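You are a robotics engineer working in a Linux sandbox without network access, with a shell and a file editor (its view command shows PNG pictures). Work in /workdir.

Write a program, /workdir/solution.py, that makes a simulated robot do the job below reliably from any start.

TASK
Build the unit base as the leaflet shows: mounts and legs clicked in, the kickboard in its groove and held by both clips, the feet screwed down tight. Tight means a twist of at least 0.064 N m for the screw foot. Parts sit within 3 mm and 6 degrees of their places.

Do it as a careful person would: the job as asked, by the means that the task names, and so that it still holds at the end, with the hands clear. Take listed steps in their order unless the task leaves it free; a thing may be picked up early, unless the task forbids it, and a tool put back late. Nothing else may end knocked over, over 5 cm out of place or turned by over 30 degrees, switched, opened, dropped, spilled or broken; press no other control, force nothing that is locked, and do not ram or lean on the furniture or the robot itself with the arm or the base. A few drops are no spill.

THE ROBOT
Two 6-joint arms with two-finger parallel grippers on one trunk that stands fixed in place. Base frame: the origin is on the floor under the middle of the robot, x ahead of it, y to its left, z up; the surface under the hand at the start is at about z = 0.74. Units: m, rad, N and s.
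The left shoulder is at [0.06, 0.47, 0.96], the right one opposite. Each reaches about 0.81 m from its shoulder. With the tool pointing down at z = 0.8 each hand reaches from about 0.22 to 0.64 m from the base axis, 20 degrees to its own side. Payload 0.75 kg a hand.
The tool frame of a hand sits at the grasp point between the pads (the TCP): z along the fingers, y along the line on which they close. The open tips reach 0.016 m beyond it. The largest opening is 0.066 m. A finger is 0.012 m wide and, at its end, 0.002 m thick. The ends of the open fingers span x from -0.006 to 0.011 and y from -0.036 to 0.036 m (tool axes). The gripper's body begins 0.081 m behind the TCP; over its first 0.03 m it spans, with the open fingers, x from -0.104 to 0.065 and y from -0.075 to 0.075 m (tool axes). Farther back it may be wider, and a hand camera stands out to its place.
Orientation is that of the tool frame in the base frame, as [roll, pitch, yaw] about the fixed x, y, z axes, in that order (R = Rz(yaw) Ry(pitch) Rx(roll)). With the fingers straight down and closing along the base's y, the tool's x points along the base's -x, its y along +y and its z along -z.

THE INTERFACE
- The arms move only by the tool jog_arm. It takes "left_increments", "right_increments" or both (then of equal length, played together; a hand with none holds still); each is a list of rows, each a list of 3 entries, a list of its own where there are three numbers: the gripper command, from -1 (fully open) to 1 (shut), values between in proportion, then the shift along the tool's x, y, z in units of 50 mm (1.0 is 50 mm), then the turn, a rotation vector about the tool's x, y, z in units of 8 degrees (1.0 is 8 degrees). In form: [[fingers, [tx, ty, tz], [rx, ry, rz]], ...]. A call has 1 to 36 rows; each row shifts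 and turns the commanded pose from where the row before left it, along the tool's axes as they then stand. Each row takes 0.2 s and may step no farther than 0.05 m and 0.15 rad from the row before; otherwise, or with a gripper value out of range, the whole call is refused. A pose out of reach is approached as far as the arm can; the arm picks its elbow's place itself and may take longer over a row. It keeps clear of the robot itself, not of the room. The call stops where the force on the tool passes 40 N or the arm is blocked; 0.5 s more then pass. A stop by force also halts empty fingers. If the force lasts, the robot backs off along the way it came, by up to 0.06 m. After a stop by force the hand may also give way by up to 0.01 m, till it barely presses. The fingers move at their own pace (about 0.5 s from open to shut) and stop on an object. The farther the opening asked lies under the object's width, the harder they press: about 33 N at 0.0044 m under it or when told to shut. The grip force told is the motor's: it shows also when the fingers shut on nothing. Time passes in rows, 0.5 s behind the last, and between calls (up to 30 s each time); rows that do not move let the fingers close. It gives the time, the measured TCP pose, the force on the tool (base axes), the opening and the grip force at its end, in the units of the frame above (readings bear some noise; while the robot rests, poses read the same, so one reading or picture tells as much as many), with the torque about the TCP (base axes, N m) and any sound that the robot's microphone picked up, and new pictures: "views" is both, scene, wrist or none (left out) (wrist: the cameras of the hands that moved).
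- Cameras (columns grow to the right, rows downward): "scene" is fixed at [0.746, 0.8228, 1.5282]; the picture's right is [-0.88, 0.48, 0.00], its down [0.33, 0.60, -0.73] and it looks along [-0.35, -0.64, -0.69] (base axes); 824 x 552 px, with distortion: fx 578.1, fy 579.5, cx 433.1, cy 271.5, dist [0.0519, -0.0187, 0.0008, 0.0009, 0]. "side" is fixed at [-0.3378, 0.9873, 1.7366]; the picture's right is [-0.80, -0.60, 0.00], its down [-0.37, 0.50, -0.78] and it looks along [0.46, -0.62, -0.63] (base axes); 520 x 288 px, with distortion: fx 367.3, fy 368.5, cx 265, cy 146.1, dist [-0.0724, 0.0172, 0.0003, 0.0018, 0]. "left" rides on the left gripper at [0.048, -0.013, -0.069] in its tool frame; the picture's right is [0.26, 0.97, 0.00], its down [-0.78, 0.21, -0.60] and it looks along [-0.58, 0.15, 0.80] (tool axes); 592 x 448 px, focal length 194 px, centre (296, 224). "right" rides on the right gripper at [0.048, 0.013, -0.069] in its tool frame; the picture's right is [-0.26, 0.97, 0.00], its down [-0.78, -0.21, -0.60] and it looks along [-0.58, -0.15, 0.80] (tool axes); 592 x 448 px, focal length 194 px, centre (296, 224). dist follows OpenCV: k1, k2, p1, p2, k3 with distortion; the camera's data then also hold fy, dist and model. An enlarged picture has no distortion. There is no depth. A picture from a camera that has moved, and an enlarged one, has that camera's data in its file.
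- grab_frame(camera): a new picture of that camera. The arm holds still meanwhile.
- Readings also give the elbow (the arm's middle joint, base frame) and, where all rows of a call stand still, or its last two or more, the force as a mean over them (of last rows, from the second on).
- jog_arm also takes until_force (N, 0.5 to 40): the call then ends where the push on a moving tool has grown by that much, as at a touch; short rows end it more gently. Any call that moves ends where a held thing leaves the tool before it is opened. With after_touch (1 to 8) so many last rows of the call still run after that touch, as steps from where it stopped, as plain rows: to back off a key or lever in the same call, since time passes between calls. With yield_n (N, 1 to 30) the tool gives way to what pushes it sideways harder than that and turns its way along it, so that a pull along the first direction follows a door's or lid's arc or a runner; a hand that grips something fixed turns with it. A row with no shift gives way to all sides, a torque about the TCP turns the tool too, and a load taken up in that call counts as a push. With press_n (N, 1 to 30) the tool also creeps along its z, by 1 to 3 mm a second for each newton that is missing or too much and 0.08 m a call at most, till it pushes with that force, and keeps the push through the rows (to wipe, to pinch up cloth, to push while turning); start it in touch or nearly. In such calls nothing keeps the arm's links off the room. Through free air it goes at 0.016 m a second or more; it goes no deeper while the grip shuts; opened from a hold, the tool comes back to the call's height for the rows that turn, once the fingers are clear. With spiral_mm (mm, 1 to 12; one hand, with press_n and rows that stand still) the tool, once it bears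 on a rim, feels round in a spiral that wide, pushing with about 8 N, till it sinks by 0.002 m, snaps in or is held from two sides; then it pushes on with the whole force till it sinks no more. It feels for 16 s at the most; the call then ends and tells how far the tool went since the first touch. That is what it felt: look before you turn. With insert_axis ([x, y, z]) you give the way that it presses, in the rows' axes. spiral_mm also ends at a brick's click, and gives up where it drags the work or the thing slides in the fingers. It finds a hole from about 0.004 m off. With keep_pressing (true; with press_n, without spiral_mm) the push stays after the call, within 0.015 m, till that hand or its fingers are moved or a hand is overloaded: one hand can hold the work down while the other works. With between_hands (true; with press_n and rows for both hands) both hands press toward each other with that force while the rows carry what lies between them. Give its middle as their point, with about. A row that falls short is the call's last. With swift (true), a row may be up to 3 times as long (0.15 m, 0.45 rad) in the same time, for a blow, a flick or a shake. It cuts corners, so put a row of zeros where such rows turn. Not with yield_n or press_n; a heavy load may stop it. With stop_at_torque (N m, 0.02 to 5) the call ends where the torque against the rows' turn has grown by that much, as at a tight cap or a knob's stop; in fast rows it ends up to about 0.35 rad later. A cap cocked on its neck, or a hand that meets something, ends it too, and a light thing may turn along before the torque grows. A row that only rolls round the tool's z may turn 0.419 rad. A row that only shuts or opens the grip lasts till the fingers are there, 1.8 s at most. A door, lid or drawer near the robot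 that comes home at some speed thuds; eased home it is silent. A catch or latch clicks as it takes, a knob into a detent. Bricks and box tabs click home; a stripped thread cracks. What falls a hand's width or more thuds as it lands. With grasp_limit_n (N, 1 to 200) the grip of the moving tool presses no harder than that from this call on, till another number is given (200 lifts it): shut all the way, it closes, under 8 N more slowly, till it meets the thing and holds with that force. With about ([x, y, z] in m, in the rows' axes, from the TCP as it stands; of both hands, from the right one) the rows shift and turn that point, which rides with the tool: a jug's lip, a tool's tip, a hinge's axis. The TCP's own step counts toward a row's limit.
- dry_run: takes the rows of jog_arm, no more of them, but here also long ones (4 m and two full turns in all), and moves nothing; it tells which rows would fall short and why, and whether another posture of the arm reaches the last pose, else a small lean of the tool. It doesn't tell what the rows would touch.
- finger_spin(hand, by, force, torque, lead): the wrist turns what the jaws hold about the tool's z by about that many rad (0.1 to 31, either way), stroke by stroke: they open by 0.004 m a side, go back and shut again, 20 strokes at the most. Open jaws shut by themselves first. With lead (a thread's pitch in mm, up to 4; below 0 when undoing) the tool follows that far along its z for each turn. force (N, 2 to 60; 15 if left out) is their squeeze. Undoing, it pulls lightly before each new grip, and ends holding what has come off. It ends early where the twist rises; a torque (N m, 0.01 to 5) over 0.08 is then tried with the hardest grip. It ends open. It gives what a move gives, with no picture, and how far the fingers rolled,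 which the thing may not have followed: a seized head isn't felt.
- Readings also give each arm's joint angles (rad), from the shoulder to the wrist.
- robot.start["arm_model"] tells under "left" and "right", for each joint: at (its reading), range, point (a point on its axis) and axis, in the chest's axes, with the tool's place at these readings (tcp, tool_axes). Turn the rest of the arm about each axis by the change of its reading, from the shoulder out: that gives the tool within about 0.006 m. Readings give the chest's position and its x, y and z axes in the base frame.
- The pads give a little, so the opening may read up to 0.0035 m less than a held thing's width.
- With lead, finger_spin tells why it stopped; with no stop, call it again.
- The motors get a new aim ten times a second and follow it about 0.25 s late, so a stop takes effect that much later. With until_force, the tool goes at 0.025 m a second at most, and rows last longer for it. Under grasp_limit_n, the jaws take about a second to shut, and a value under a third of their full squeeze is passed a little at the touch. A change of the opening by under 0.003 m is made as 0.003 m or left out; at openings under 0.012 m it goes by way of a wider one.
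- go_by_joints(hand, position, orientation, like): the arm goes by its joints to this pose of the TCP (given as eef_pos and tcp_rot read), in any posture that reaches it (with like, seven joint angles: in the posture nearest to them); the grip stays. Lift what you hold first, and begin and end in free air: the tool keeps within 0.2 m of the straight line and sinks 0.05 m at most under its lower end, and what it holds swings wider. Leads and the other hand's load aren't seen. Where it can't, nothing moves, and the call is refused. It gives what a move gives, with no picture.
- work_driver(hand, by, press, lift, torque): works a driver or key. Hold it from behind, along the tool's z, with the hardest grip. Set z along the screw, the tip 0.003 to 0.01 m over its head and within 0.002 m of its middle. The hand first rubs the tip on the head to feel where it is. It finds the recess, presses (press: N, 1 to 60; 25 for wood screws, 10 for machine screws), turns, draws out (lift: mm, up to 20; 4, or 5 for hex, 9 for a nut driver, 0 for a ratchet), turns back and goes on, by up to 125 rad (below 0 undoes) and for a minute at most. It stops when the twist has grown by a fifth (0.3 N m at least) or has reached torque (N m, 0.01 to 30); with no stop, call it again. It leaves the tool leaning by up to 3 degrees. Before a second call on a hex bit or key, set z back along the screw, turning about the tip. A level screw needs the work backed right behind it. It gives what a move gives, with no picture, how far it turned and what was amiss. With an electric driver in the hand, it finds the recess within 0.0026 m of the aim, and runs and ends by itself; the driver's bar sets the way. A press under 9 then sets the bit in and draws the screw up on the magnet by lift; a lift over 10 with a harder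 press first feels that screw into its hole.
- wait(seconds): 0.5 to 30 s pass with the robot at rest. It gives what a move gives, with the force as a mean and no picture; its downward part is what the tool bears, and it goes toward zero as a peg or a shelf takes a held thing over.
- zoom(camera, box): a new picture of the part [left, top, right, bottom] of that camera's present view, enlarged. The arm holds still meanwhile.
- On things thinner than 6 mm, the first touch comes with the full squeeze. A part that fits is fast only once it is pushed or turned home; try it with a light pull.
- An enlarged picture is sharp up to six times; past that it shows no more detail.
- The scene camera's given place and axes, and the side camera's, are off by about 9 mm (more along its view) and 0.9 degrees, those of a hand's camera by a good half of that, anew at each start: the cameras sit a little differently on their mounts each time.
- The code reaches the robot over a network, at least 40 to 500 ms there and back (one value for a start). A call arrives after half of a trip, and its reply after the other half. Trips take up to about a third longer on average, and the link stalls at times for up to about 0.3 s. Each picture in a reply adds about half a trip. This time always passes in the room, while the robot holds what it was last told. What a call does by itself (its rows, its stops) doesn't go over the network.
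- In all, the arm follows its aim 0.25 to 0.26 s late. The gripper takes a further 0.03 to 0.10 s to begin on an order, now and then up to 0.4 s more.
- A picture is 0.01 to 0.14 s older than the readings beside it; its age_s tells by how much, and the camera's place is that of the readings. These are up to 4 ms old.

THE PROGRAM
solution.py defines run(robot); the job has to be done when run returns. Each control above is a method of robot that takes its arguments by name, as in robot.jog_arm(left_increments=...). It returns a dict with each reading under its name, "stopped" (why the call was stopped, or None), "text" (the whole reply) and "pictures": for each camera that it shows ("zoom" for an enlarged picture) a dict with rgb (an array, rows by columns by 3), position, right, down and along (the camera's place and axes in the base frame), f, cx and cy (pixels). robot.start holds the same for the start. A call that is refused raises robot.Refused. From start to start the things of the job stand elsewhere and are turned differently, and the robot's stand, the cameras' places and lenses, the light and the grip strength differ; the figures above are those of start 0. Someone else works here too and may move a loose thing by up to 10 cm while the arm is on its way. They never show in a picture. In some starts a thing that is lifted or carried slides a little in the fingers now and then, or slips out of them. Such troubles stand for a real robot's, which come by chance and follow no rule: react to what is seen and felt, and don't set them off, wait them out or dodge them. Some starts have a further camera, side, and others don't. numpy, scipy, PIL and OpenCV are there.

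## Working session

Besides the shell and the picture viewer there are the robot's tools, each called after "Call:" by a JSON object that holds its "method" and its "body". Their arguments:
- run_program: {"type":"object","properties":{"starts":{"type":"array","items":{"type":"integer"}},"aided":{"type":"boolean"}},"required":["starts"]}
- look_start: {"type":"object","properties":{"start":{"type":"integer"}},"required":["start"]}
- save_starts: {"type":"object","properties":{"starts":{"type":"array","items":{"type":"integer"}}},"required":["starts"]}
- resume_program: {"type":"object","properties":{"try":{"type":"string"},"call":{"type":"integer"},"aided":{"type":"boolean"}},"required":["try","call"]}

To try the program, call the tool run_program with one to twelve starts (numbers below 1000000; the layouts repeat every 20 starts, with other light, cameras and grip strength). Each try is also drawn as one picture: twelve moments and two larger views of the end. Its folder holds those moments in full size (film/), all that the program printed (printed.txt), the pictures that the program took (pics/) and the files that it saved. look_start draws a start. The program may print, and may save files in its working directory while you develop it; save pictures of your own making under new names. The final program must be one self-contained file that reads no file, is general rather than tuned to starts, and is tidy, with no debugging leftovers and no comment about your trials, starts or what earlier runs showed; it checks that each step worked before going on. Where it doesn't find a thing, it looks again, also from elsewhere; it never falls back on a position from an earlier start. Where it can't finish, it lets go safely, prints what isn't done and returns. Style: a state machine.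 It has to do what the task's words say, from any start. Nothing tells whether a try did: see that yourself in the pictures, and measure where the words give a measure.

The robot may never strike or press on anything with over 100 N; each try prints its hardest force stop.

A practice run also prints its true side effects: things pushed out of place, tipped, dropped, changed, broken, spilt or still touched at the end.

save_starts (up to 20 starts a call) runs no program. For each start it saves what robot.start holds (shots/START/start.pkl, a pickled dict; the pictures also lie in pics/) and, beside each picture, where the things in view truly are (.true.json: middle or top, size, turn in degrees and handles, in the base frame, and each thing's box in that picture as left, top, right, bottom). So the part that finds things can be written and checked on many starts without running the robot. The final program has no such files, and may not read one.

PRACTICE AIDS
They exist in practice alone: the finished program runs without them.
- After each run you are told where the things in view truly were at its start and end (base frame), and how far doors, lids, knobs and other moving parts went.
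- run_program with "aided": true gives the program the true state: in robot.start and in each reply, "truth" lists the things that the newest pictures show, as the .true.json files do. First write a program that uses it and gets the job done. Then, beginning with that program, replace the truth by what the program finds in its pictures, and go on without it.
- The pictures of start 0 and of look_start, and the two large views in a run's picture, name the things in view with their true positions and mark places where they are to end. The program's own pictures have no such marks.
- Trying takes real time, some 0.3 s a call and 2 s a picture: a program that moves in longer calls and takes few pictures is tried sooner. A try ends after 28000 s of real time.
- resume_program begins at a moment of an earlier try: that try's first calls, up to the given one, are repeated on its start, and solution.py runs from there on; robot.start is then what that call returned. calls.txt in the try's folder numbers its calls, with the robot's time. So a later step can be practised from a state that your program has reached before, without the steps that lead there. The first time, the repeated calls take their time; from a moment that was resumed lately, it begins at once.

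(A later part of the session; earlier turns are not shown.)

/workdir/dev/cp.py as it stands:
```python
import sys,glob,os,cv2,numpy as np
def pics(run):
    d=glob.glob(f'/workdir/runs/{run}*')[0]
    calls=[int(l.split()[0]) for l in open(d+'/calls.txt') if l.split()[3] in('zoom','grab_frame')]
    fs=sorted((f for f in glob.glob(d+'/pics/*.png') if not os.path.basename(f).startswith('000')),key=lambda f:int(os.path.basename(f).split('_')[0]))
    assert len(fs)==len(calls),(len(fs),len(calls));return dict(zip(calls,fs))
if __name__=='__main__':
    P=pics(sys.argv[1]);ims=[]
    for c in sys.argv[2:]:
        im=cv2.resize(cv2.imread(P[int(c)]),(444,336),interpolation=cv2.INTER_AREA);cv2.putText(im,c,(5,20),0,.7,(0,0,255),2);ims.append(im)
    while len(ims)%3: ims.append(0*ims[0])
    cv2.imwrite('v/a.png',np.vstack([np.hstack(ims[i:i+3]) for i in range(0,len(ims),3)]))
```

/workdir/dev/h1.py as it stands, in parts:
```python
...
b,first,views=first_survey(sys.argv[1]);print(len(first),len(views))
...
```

View /workdir/runs/050_start507/film.png

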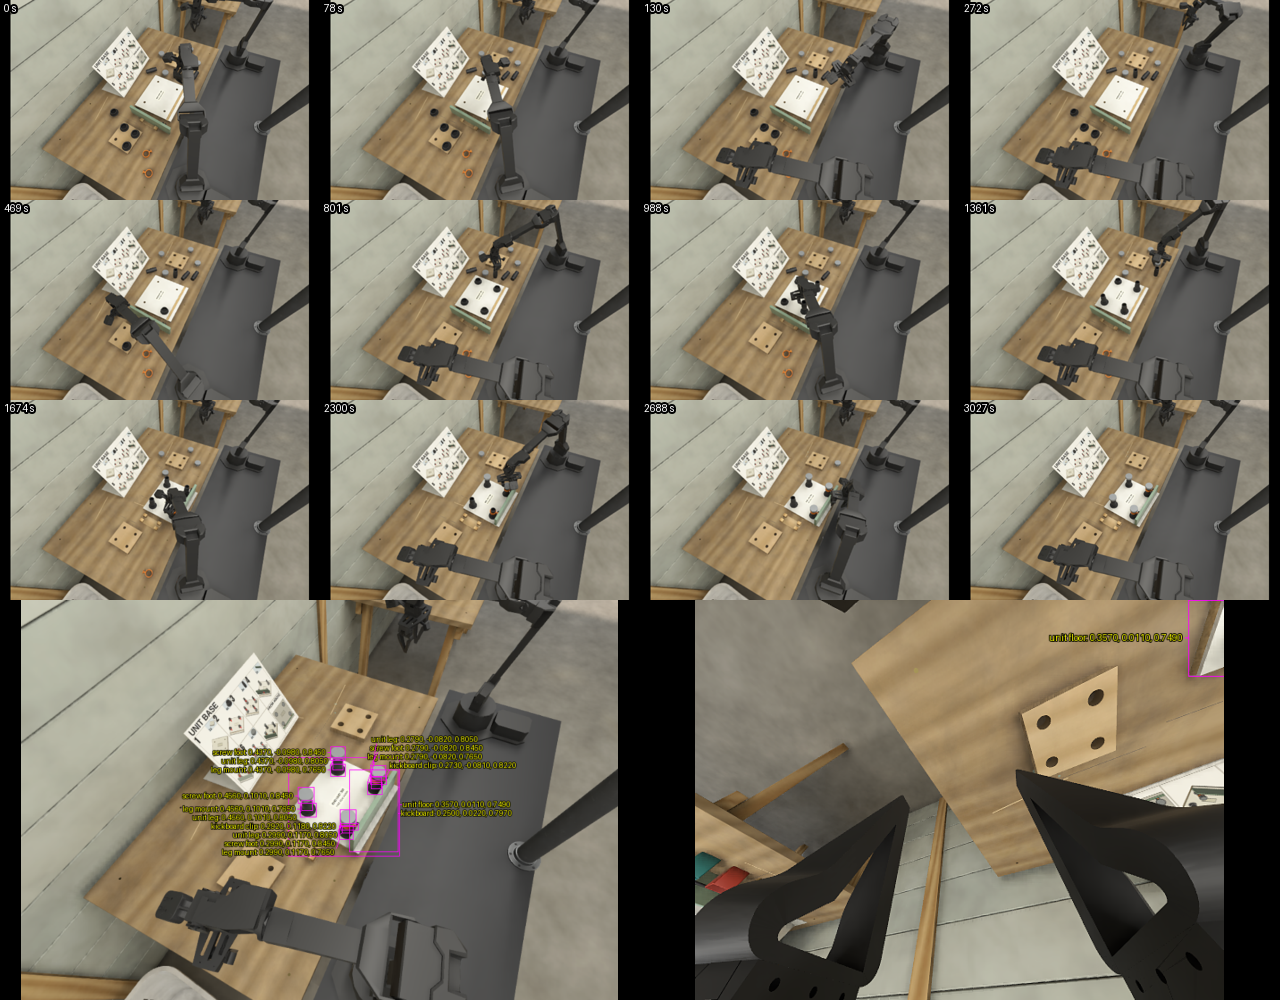

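```bash
cd /workdir && python3 dev/cp.py 050_start507 1290 1315 1323 1385 1403 1410 && cp v/a.png v/b.png && python3 dev/cp.py 050_start506 1156 1171 1172 1186 1194 1227 && python3 -c "
import cv2,numpy as np
cv2.imwrite('v/a.png',np.vstack([cv2.imread('v/b.png'),cv2.imread('v/a.png')]))"; sed -n 1288,1316p runs/050_start507/calls.txt | tr '\n' ';'; echo; cat runs/050_start507/printed.txt
```

```text
1288 2430.4 s jog_arm;1289 2430.6 s grab_frame;1290 2431.0 s zoom;1291 2432.1 s jog_arm;1292 2434.1 s jog_arm;1293 2436.0 s jog_arm;1294 2438.2 s jog_arm;1295 2440.3 s jog_arm;1296 2442.5 s jog_arm;1297 2444.6 s jog_arm;1298 2446.8 s jog_arm;1299 2448.5 s jog_arm;1300 2449.7 s jog_arm;1301 2451.9 s jog_arm;1302 2452.8 s jog_arm;1303 2458.9 s jog_arm;1304 2460.2 s jog_arm;1305 2461.4 s jog_arm;1306 2462.4 s jog_arm;1307 2464.4 s jog_arm;1308 2465.4 s go_by_joints;1309 2470.7 s jog_arm;1310 2477.0 s jog_arm;1311 2478.2 s jog_arm;1312 2478.4 s grab_frame;1313 2482.0 s jog_arm;1314 2483.0 s jog_arm;1315 2483.2 s zoom;1316 2483.6 s grab_frame;
pick: the clip is not under the hand
tighten: left arm: stopped in row 21 (left hand): the held thing left the tool; the commanded pose is now the measured one
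The unit base is built.
```

View /workdir/v/a.png

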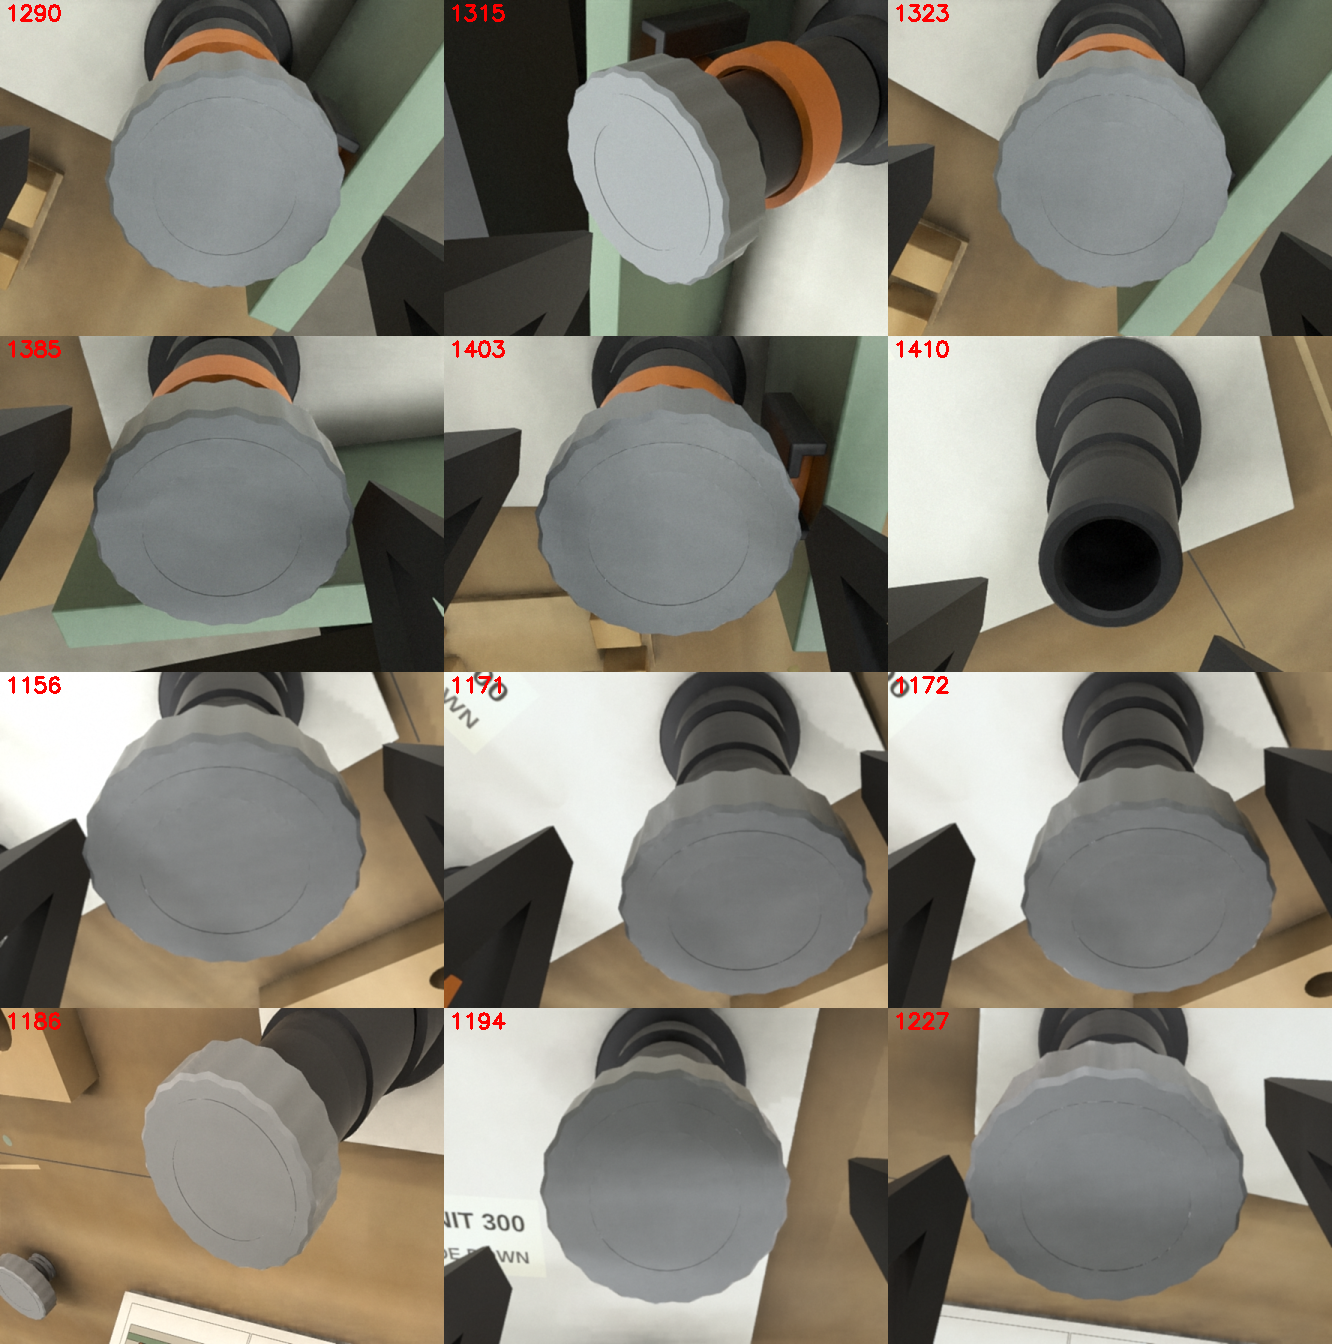

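Call:
{"method": "run_program", "body": {"starts": [515,519,536,530,537,538]}}

```text
start 515: the program ran to its end; ended at 2498 s after 1431 calls; force stops 0; side effects: none; picture: runs/051_start515/film.png
truly, at the start (base frame, m): unit floor middle [0.412, 0.004, 0.749], turned -94.0 degrees; kickboard middle [0.46, 0.213, 0.789], turned -179.0 degrees; kickboard clip middle [0.294, 0.397, 0.748], turned -164.0 degrees; kickboard clip middle [0.322, 0.289, 0.748], turned -24.0 degrees; leg mount middle [0.424, 0.408, 0.757], turned 78.0 degrees; unit leg middle [0.289, -0.205, 0.782], turned -90.0 degrees; screw foot middle [0.377, -0.285, 0.758], turned 75.0 degrees; leg mount middle [0.559, 0.328, 0.764], turned -99.0 degrees; unit leg middle [0.373, -0.201, 0.782], turned -97.0 degrees; screw foot middle [0.273, -0.306, 0.758], turned -94.0 degrees; leg mount middle [0.658, 0.399, 0.764], turned -99.0 degrees; unit leg middle [0.452, -0.226, 0.782], turned -97.0 degrees; screw foot middle [0.642, -0.245, 0.758], turned 68.0 degrees; leg mount middle [0.644, 0.314, 0.764], turned -99.0 degrees; unit leg middle [0.535, -0.215, 0.758], turned 15.0 degrees; screw foot middle [0.604, -0.348, 0.758], turned -81.0 degrees
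truly, at the end (base frame, m): unit floor middle [0.365, 0.01, 0.749], turned -93.0 degrees; kickboard middle [0.258, 0.017, 0.797], turned -93.0 degrees; kickboard clip middle [0.285, -0.086, 0.822], turned -94.0 degrees; kickboard clip middle [0.296, 0.114, 0.822], turned -94.0 degrees; leg mount middle [0.45, -0.095, 0.765], turned 25.0 degrees; unit leg middle [0.302, 0.113, 0.805], turned -123.0 degrees; screw foot middle [0.45, -0.095, 0.845], turned 81.0 degrees; leg mount middle [0.302, 0.113, 0.765], turned -119.0 degrees; unit leg middle [0.292, -0.086, 0.805], turned -87.0 degrees; screw foot middle [0.46, 0.105, 0.845], turned 138.0 degrees; leg mount middle [0.46, 0.105, 0.765], turned -100.0 degrees; unit leg middle [0.45, -0.095, 0.805], turned -84.0 degrees; screw foot middle [0.302, 0.113, 0.845], turned 113.0 degrees; leg mount middle [0.292, -0.086, 0.765], turned -147.0 degrees; unit leg middle [0.46, 0.105, 0.805], turned -52.0 degrees; screw foot middle [0.292, -0.086, 0.845], turned -46.0 degrees
The unit base is built.

start 519: the program ran to its end; ended at 3267 s after 1760 calls; force stops 0; side effects: none; picture: runs/051_start519/film.png
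truly, at the start (base frame, m): unit floor middle [0.477, 0.108, 0.749], turned -96.0 degrees; kickboard middle [0.42, 0.319, 0.789], turned 179.0 degrees; kickboard clip middle [0.404, 0.607, 0.748], turned 147.0 degrees; kickboard clip middle [0.28, 0.439, 0.748], turned -86.0 degrees; leg mount middle [0.623, 0.602, 0.757], turned 87.0 degrees; unit leg middle [0.311, -0.126, 0.758], turned -73.0 degrees; screw foot middle [0.502, -0.421, 0.758], turned -160.0 degrees; leg mount middle [0.458, 0.418, 0.764], turned -98.0 degrees; unit leg middle [0.38, -0.129, 0.782], turned -114.0 degrees; screw foot middle [0.562, -0.329, 0.758], turned -84.0 degrees; leg mount middle [0.555, 0.492, 0.764], turned -98.0 degrees; unit leg middle [0.454, -0.139, 0.782], turned -93.0 degrees; screw foot middle [0.502, -0.218, 0.762], turned -89.0 degrees; leg mount middle [0.543, 0.407, 0.764], turned -98.0 degrees; unit leg middle [0.605, -0.177, 0.758], turned 6.0 degrees; screw foot middle [0.317, -0.217, 0.758], turned 81.0 degrees
truly, at the end (base frame, m): unit floor middle [0.345, 0.011, 0.749], turned -91.0 degrees; kickboard middle [0.237, 0.012, 0.797], turned -91.0 degrees; kickboard clip middle [0.27, 0.112, 0.822], turned -89.0 degrees; kickboard clip middle [0.269, -0.088, 0.822], turned -89.0 degrees; leg mount middle [0.434, -0.09, 0.765], turned 25.0 degrees; unit leg middle [0.436, 0.11, 0.805], turned -101.0 degrees; screw foot middle [0.276, -0.088, 0.845], turned -110.0 degrees; leg mount middle [0.276, -0.088, 0.765], turned -149.0 degrees; unit leg middle [0.434, -0.09, 0.805], turned -130.0 degrees; screw foot middle [0.436, 0.11, 0.845], turned -5.0 degrees; leg mount middle [0.278, 0.112, 0.765], turned -136.0 degrees; unit leg middle [0.276, -0.088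, 0.805], turned -70.0 degrees; screw foot middle [0.278, 0.112, 0.845], turned -88.0 degrees; leg mount middle [0.436, 0.11, 0.765], turned -119.0 degrees; unit leg middle [0.278, 0.112, 0.805], turned 101.0 degrees; screw foot middle [0.434, -0.09, 0.845], turned 93.0 degrees
insert: the mount is held up before it gets to its seat
pick: the leg is not under the hand
carry: right arm: stopped in row 6 (right hand): the held thing left the tool; the commanded pose is now the measured one
The unit base is built.

start 536: the program ran to its end; ended at 2675 s after 1500 calls; force stops 0; side effects: none; picture: runs/051_start536/film.png
truly, at the start (base frame, m): unit floor middle [0.433, 0.024, 0.749], turned -90.0 degrees; kickboard middle [0.477, 0.23, 0.789], turned -179.0 degrees; kickboard clip middle [0.372, 0.455, 0.748], turned -93.0 degrees; kickboard clip middle [0.371, 0.35, 0.748], turned -167.0 degrees; leg mount middle [0.454, 0.41, 0.764], turned -89.0 degrees; unit leg middle [0.335, -0.322, 0.758], turned 64.0 degrees; screw foot middle [0.647, -0.139, 0.758], turned -94.0 degrees; leg mount middle [0.456, 0.324, 0.764], turned -89.0 degrees; unit leg middle [0.361, -0.208, 0.782], turned -86.0 degrees; screw foot middle [0.267, -0.413, 0.758], turned -96.0 degrees; leg mount middle [0.516, 0.519, 0.757], turned 86.0 degrees; unit leg middle [0.419, -0.236, 0.782], turned -62.0 degrees; screw foot middle [0.696, -0.231, 0.758], turned -106.0 degrees; leg mount middle [0.729, 0.334, 0.757], turned -160.0 degrees; unit leg middle [0.526, -0.187, 0.758], turned 31.0 degrees; screw foot middle [0.615, -0.311, 0.758], turned -171.0 degrees
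truly, at the end (base frame, m): unit floor middle [0.374, 0.001, 0.749], turned -92.0 degrees; kickboard middle [0.266, 0.003, 0.797], turned -92.0 degrees; kickboard clip middle [0.296, -0.097, 0.822], turned -92.0 degrees; kickboard clip middle [0.302, 0.103, 0.822], turned -92.0 degrees; leg mount middle [0.466, 0.098, 0.765], turned -124.0 degrees; unit leg middle [0.308, 0.103, 0.805], turned -107.0 degrees; screw foot middle [0.308, 0.103, 0.845], turned -53.0 degrees; leg mount middle [0.308, 0.103, 0.765], turned -118.0 degrees; unit leg middle [0.461, -0.102, 0.805], turned -84.0 degrees; screw foot middle [0.461, -0.102, 0.845], turned -141.0 degrees; leg mount middle [0.303, -0.097, 0.765], turned 60.0 degrees; unit leg middle [0.303, -0.097, 0.805], turned -45.0 degrees; screw foot middle [0.466, 0.098, 0.845], turned -106.0 degrees; leg mount middle [0.461, -0.102, 0.765], turned -166.0 degrees; unit leg middle [0.466, 0.098, 0.805], turned -81.0 degrees; screw foot middle [0.303, -0.097, 0.845], turned -133.0 degrees
The unit base is built.

start 530: the program ran to its end; ended at 3095 s after 1751 calls; force stops 0; side effects: none; picture: runs/051_start530/film.png
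truly, at the start (base frame, m): unit floor middle [0.5, 0.101, 0.749], turned 81.0 degrees; kickboard middle [0.517, 0.323, 0.789], turned 178.0 degrees; kickboard clip middle [0.395, 0.563, 0.748], turned 21.0 degrees; kickboard clip middle [0.345, 0.417, 0.748], turned 13.0 degrees; leg mount middle [0.499, 0.498, 0.764], turned -79.0 degrees; unit leg middle [0.349, -0.129, 0.758], turned -28.0 degrees; screw foot middle [0.345, -0.332, 0.758], turned -150.0 degrees; leg mount middle [0.516, 0.414, 0.764], turned -79.0 degrees; unit leg middle [0.468, -0.114, 0.782], turned -92.0 degrees; screw foot middle [0.663, -0.329, 0.758], turned 133.0 degrees; leg mount middle [0.712, 0.52, 0.757], turned 123.0 degrees; unit leg middle [0.558, -0.129, 0.758], turned -8.0 degrees; screw foot middle [0.579, -0.378, 0.758], turned 15.0 degrees; leg mount middle [0.6, 0.43, 0.764], turned -79.0 degrees; unit leg middle [0.705, -0.186, 0.758], turned -164.0 degrees; screw foot middle [0.387, -0.247, 0.758], turned 142.0 degrees
truly, at the end (base frame, m): unit floor middle [0.369, 0.052, 0.749], turned 81.0 degrees; kickboard middle [0.476, 0.035, 0.797], turned 81.0 degrees; kickboard clip middle [0.46, 0.139, 0.822], turned 81.0 degrees; kickboard clip middle [0.427, -0.059, 0.822], turned 81.0 degrees; leg mount middle [0.296, 0.165, 0.765], turned -116.0 degrees; unit leg middle [0.452, 0.14, 0.805], turned -54.0 degrees; screw foot middle [0.264, -0.032, 0.845], turned -132.0 degrees; leg mount middle [0.264, -0.032, 0.765], turned -137.0 degrees; unit leg middle [0.264, -0.032, 0.805], turned -74.0 degrees; screw foot middle [0.296, 0.165, 0.845], turned -136.0 degrees; leg mount middle [0.42, -0.058, 0.765], turned 67.0 degrees; unit leg middle [0.296, 0.165, 0.805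], turned -63.0 degrees; screw foot middle [0.452, 0.14, 0.845], turned -41.0 degrees; leg mount middle [0.452, 0.14, 0.765], turned -88.0 degrees; unit leg middle [0.42, -0.058, 0.805], turned -145.0 degrees; screw foot middle [0.42, -0.058, 0.845], turned 123.0 degrees
The unit base is built.

start 537: the program ran to its end; ended at 2886 s after 1642 calls; force stops 0; side effects: none; picture: runs/051_start537/film.png
truly, at the start (base frame, m): unit floor middle [0.413, 0.066, 0.749], turned -93.0 degrees; kickboard middle [0.469, 0.274, 0.789], turned 175.0 degrees; kickboard clip middle [0.382, 0.481, 0.748], turned -88.0 degrees; kickboard clip middle [0.347, 0.357, 0.748], turned -30.0 degrees; leg mount middle [0.568, 0.573, 0.757], turned 55.0 degrees; unit leg middle [0.318, -0.206, 0.758], turned 127.0 degrees; screw foot middle [0.466, -0.427, 0.758], turned 46.0 degrees; leg mount middle [0.457, 0.367, 0.764], turned -90.0 degrees; unit leg middle [0.412, -0.153, 0.758], turned 131.0 degrees; screw foot middle [0.32, -0.351, 0.758], turned 127.0 degrees; leg mount middle [0.543, 0.453, 0.764], turned -90.0 degrees; unit leg middle [0.477, -0.149, 0.758], turned 82.0 degrees; screw foot middle [0.549, -0.42, 0.758], turned 158.0 degrees; leg mount middle [0.643, 0.432, 0.757], turned -157.0 degrees; unit leg middle [0.62, -0.037, 0.758], turned 0.0 degrees; screw foot middle [0.618, -0.147, 0.758], turned 167.0 degrees
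truly, at the end (base frame, m): unit floor middle [0.345, 0.04, 0.749], turned -97.0 degrees; kickboard middle [0.238, 0.054, 0.797], turned -97.0 degrees; kickboard clip middle [0.283, 0.148, 0.822], turned -97.0 degrees; kickboard clip middle [0.258, -0.05, 0.822], turned -97.0 degrees; leg mount middle [0.29, 0.147, 0.765], turned -1.0 degrees; unit leg middle [0.447, 0.127, 0.805], turned -160.0 degrees; screw foot middle [0.422, -0.071, 0.845], turned 89.0 degrees; leg mount middle [0.422, -0.071, 0.765], turned -38.0 degrees; unit leg middle [0.265, -0.051, 0.805], turned 20.0 degrees; screw foot middle [0.265, -0.051, 0.845], turned 175.0 degrees; leg mount middle [0.447, 0.127, 0.765], turned -126.0 degrees; unit leg middle [0.29, 0.147, 0.805], turned -177.0 degrees; screw foot middle [0.447, 0.127, 0.845], turned 153.0 degrees; leg mount middle [0.265, -0.051, 0.765], turned 132.0 degrees; unit leg middle [0.422, -0.071, 0.805], turned 57.0 degrees; screw foot middle [0.29, 0.147, 0.845], turned -167.0 degrees
examine: the leg is out of reach
The unit base is built.

start 538: the program ran to its end; ended at 2749 s after 1579 calls; force stops 0; side effects: none; picture: runs/051_start538/film.png
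truly, at the start (base frame, m): unit floor middle [0.492, -0.046, 0.749], turned -86.0 degrees; kickboard middle [0.465, 0.171, 0.789], turned 173.0 degrees; kickboard clip middle [0.285, 0.434, 0.748], turned -108.0 degrees; kickboard clip middle [0.364, 0.282, 0.748], turned -129.0 degrees; leg mount middle [0.459, 0.357, 0.764], turned -96.0 degrees; unit leg middle [0.314, -0.309, 0.758], turned 120.0 degrees; screw foot middle [0.339, -0.483, 0.758], turned 14.0 degrees; leg mount middle [0.45, 0.271, 0.764], turned -96.0 degrees; unit leg middle [0.286, -0.138, 0.782], turned -67.0 degrees; screw foot middle [0.65, -0.374, 0.758], turned -162.0 degrees; leg mount middle [0.519, 0.472, 0.757], turned 47.0 degrees; unit leg middle [0.442, -0.275, 0.782], turned -75.0 degrees; screw foot middle [0.515, -0.351, 0.762], turned -90.0 degrees; leg mount middle [0.718, 0.303, 0.757], turned -121.0 degrees; unit leg middle [0.615, -0.26, 0.758], turned -169.0 degrees; screw foot middle [0.456, -0.53, 0.758], turned -162.0 degrees
truly, at the end (base frame, m): unit floor middle [0.354, -0.03, 0.749], turned -86.0 degrees; kickboard middle [0.246, -0.036, 0.797], turned -86.0 degrees; kickboard clip middle [0.286, -0.135, 0.822], turned -87.0 degrees; kickboard clip middle [0.272, 0.066, 0.822], turned -88.0 degrees; leg mount middle [0.279, 0.066, 0.765], turned -135.0 degrees; unit leg middle [0.279, 0.066, 0.805], turned -178.0 degrees; screw foot middle [0.437, 0.076, 0.845], turned 170.0 degrees; leg mount middle [0.293, -0.134, 0.765], turned -136.0 degrees; unit leg middle [0.293, -0.134, 0.805], turned -83.0 degrees; screw foot middle [0.279, 0.066, 0.845], turned -102.0 degrees; leg mount middle [0.437, 0.076, 0.765], turned 24.0 degrees; unit leg middle [0.45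, -0.123, 0.805], turned -63.0 degrees; screw foot middle [0.45, -0.123, 0.845], turned -64.0 degrees; leg mount middle [0.45, -0.123, 0.765], turned -163.0 degrees; unit leg middle [0.437, 0.076, 0.805], turned 143.0 degrees; screw foot middle [0.293, -0.134, 0.845], turned -102.0 degrees
The unit base is built.
```

```bash
cd /workdir && cmp solution.py old/solution_048.py && for d in runs/04[89]_* runs/05[01]_*; do cmp -s $d/solution.py solution.py || echo "differs: $d"; done; echo "file compared with all 24 final runs"; grep -nE "open\(|pickle|truth|imwrite|/workdir|dev\.|[Ss]tart [0-9]" solution.py; grep -n "print(" solution.py
python3 - <<'EOF'
import numpy as np
R={515:((.302,.113),(.292,-.086),(.258,.017),-93,(-94,-94)),519:((.276,-.088),(.278,.112),(.237,.012),-91,(-89,-89)),
536:((.308,.103),(.303,-.097),(.266,.003),-92,(-92,-92)),530:((.42,-.058),(.452,.14),(.476,.035),81,(81,81)),
537:((.29,.147),(.265,-.051),(.238,.054),-97,(-97,-97)),538:((.279,.066),(.293,-.134),(.246,-.036),-86,(-87,-88))}
for s,(a,b,k,y,c) in R.items():
    t=np.radians(y+90);e=(np.array(a)+b)/2-.04*np.array([np.cos(t),np.sin(t)])
    print(s,'kickboard off %.1f mm'%(1e3*np.linalg.norm(e-k)),'clip off',max(abs(x-y) for x in c),'deg')
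EOF
for d in runs/04[89]_* runs/05[01]_*; do echo "$(basename $d): $(uniq $d/printed.txt | cut -c1-60 | tr '\n' '|')"; done
awk '$1>380 && $1<1100 && $4!="jog_arm"{printf "%s%s ",$1,substr($4,1,2)}' runs/051_start519/calls.txt
```

```text
file compared with all 24 final runs
518:def footprint(points):
534:    heights[footprint(ROBOT_STAND)] = ROBOT_STAND[:, 2].max()
562:            under = footprint(points)
1037:    return footprint(GRID[fine(wood) > 0])
1046:    depth = CELL * np.cumsum(grown(np.uint8(footprint(GRID[base])), 4), 0, dtype=float)
1142:    under = support[footprint(place(guess, kind.corners))]
1776:            print(f'{state.__name__}: {trouble}')
2160:            print(f'press: {stop}')
2371:    print('Not done: ' + ', '.join(left) if left else 'The unit base is built.')
515 kickboard off 1.7 mm clip off 1 deg
519 kickboard off 0.7 mm clip off 2 deg
536 kickboard off 1.5 mm clip off 0 deg
530 kickboard off 0.6 mm clip off 0 deg
537 kickboard off 1.1 mm clip off 0 deg
538 kickboard off 0.8 mm clip off 2 deg
048_start503: The unit base is built.|
048_start505: pick: the mount is not under the hand|The unit base is built.|
048_start508: The unit base is built.|
048_start511: The unit base is built.|
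048_start513: insert: the mount is held up before it gets to its seat|The unit base is built.|
048_start518: insert: the mount is held up before it gets to its seat|pick: the leg is not under the hand|carry: right arm: stopped in row 7 (right hand): the held th|The unit base is built.|
049_start504: The unit base is built.|
049_start509: The unit base is built.|
049_start510: pick: the leg is not under the hand|pick: the fingers do not get around the leg|The unit base is built.|
049_start512: The unit base is built.|
049_start516: insert: left arm: does not come to its aim|examine: the mount is not where it was|make_room: there is no way to take a mount to its seat|Not done: mount, leg, leg, leg, leg, kickboard, clip, clip, |
049_start517: tighten: the foot is not seen on its leg|The unit base is built.|
050_start500: examine: the mount is not where it was|The unit base is built.|
050_start501: The unit base is built.|
050_start502: pick: the mount is not under the hand|The unit base is built.|
050_start506: tighten: the foot is not seen on its leg|The unit base is built.|
050_start507: pick: the clip is not under the hand|tighten: left arm: stopped in row 21 (left hand): the held t|The unit base is built.|
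050_start514: The unit base is built.|
051_start515: The unit base is built.|
051_start519: insert: the mount is held up before it gets to its seat|pick: the leg is not under the hand|carry: right arm: stopped in row 6 (right hand): the held th|The unit base is built.|
051_start530: The unit base is built.|
051_start536: The unit base is built.|
051_start537: examine: the leg is out of reach|The unit base is built.|
051_start538: The unit base is built.|
390zo 391gr 396zo 401zo 407zo 419zo 420gr 440zo 441gr 446zo 449zo 454zo 467zo 468gr 469zo 487zo 488gr 492zo 497zo 503zo 516zo 517gr 518zo 537zo 538gr 543zo 548zo 555zo 563gr 567gr 570gr 573gr 576gr 579gr 583zo 588zo 595zo 606zo 607gr 619zo 624zo 630zo 641go 645gr 649gr 652gr 655gr 658gr 661gr 664gr 667gr 670gr 673gr 676gr 679gr 682gr 685gr 688gr 691gr 695gr 698gr 701gr 704gr 707gr 710gr 713gr 716gr 719gr 722gr 727zo 732zo 738zo 750zo 751gr 764zo 769zo 775zo 787zo 788gr 800zo 805zo 811zo 822zo 823gr 824zo 840zo 841gr 845zo 850zo 856zo 867zo 872zo 873gr 887zo 892zo 897zo 908zo 909gr 921zo 926zo 932zo 943zo 944gr 945zo 965zo 966gr 972zo 994gr 997zo 1000zo 1005zo 1016zo 1017gr 1018zo 1041zo 1044zo 1049zo 1069zo 1072zo 1077zo 1082zo 1088zo 
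```

View /workdir/runs/051_start519/film.png

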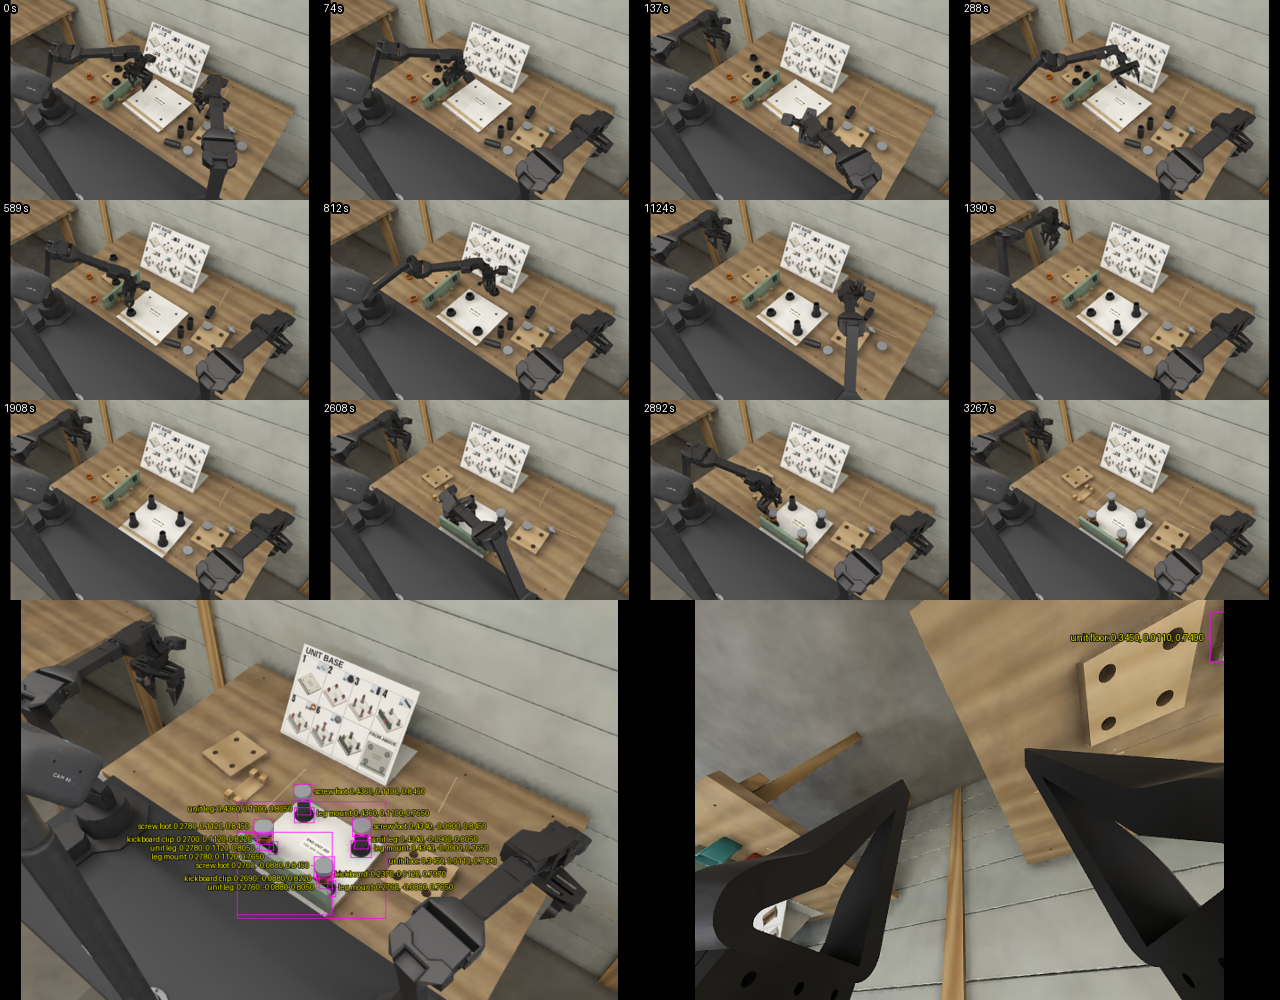

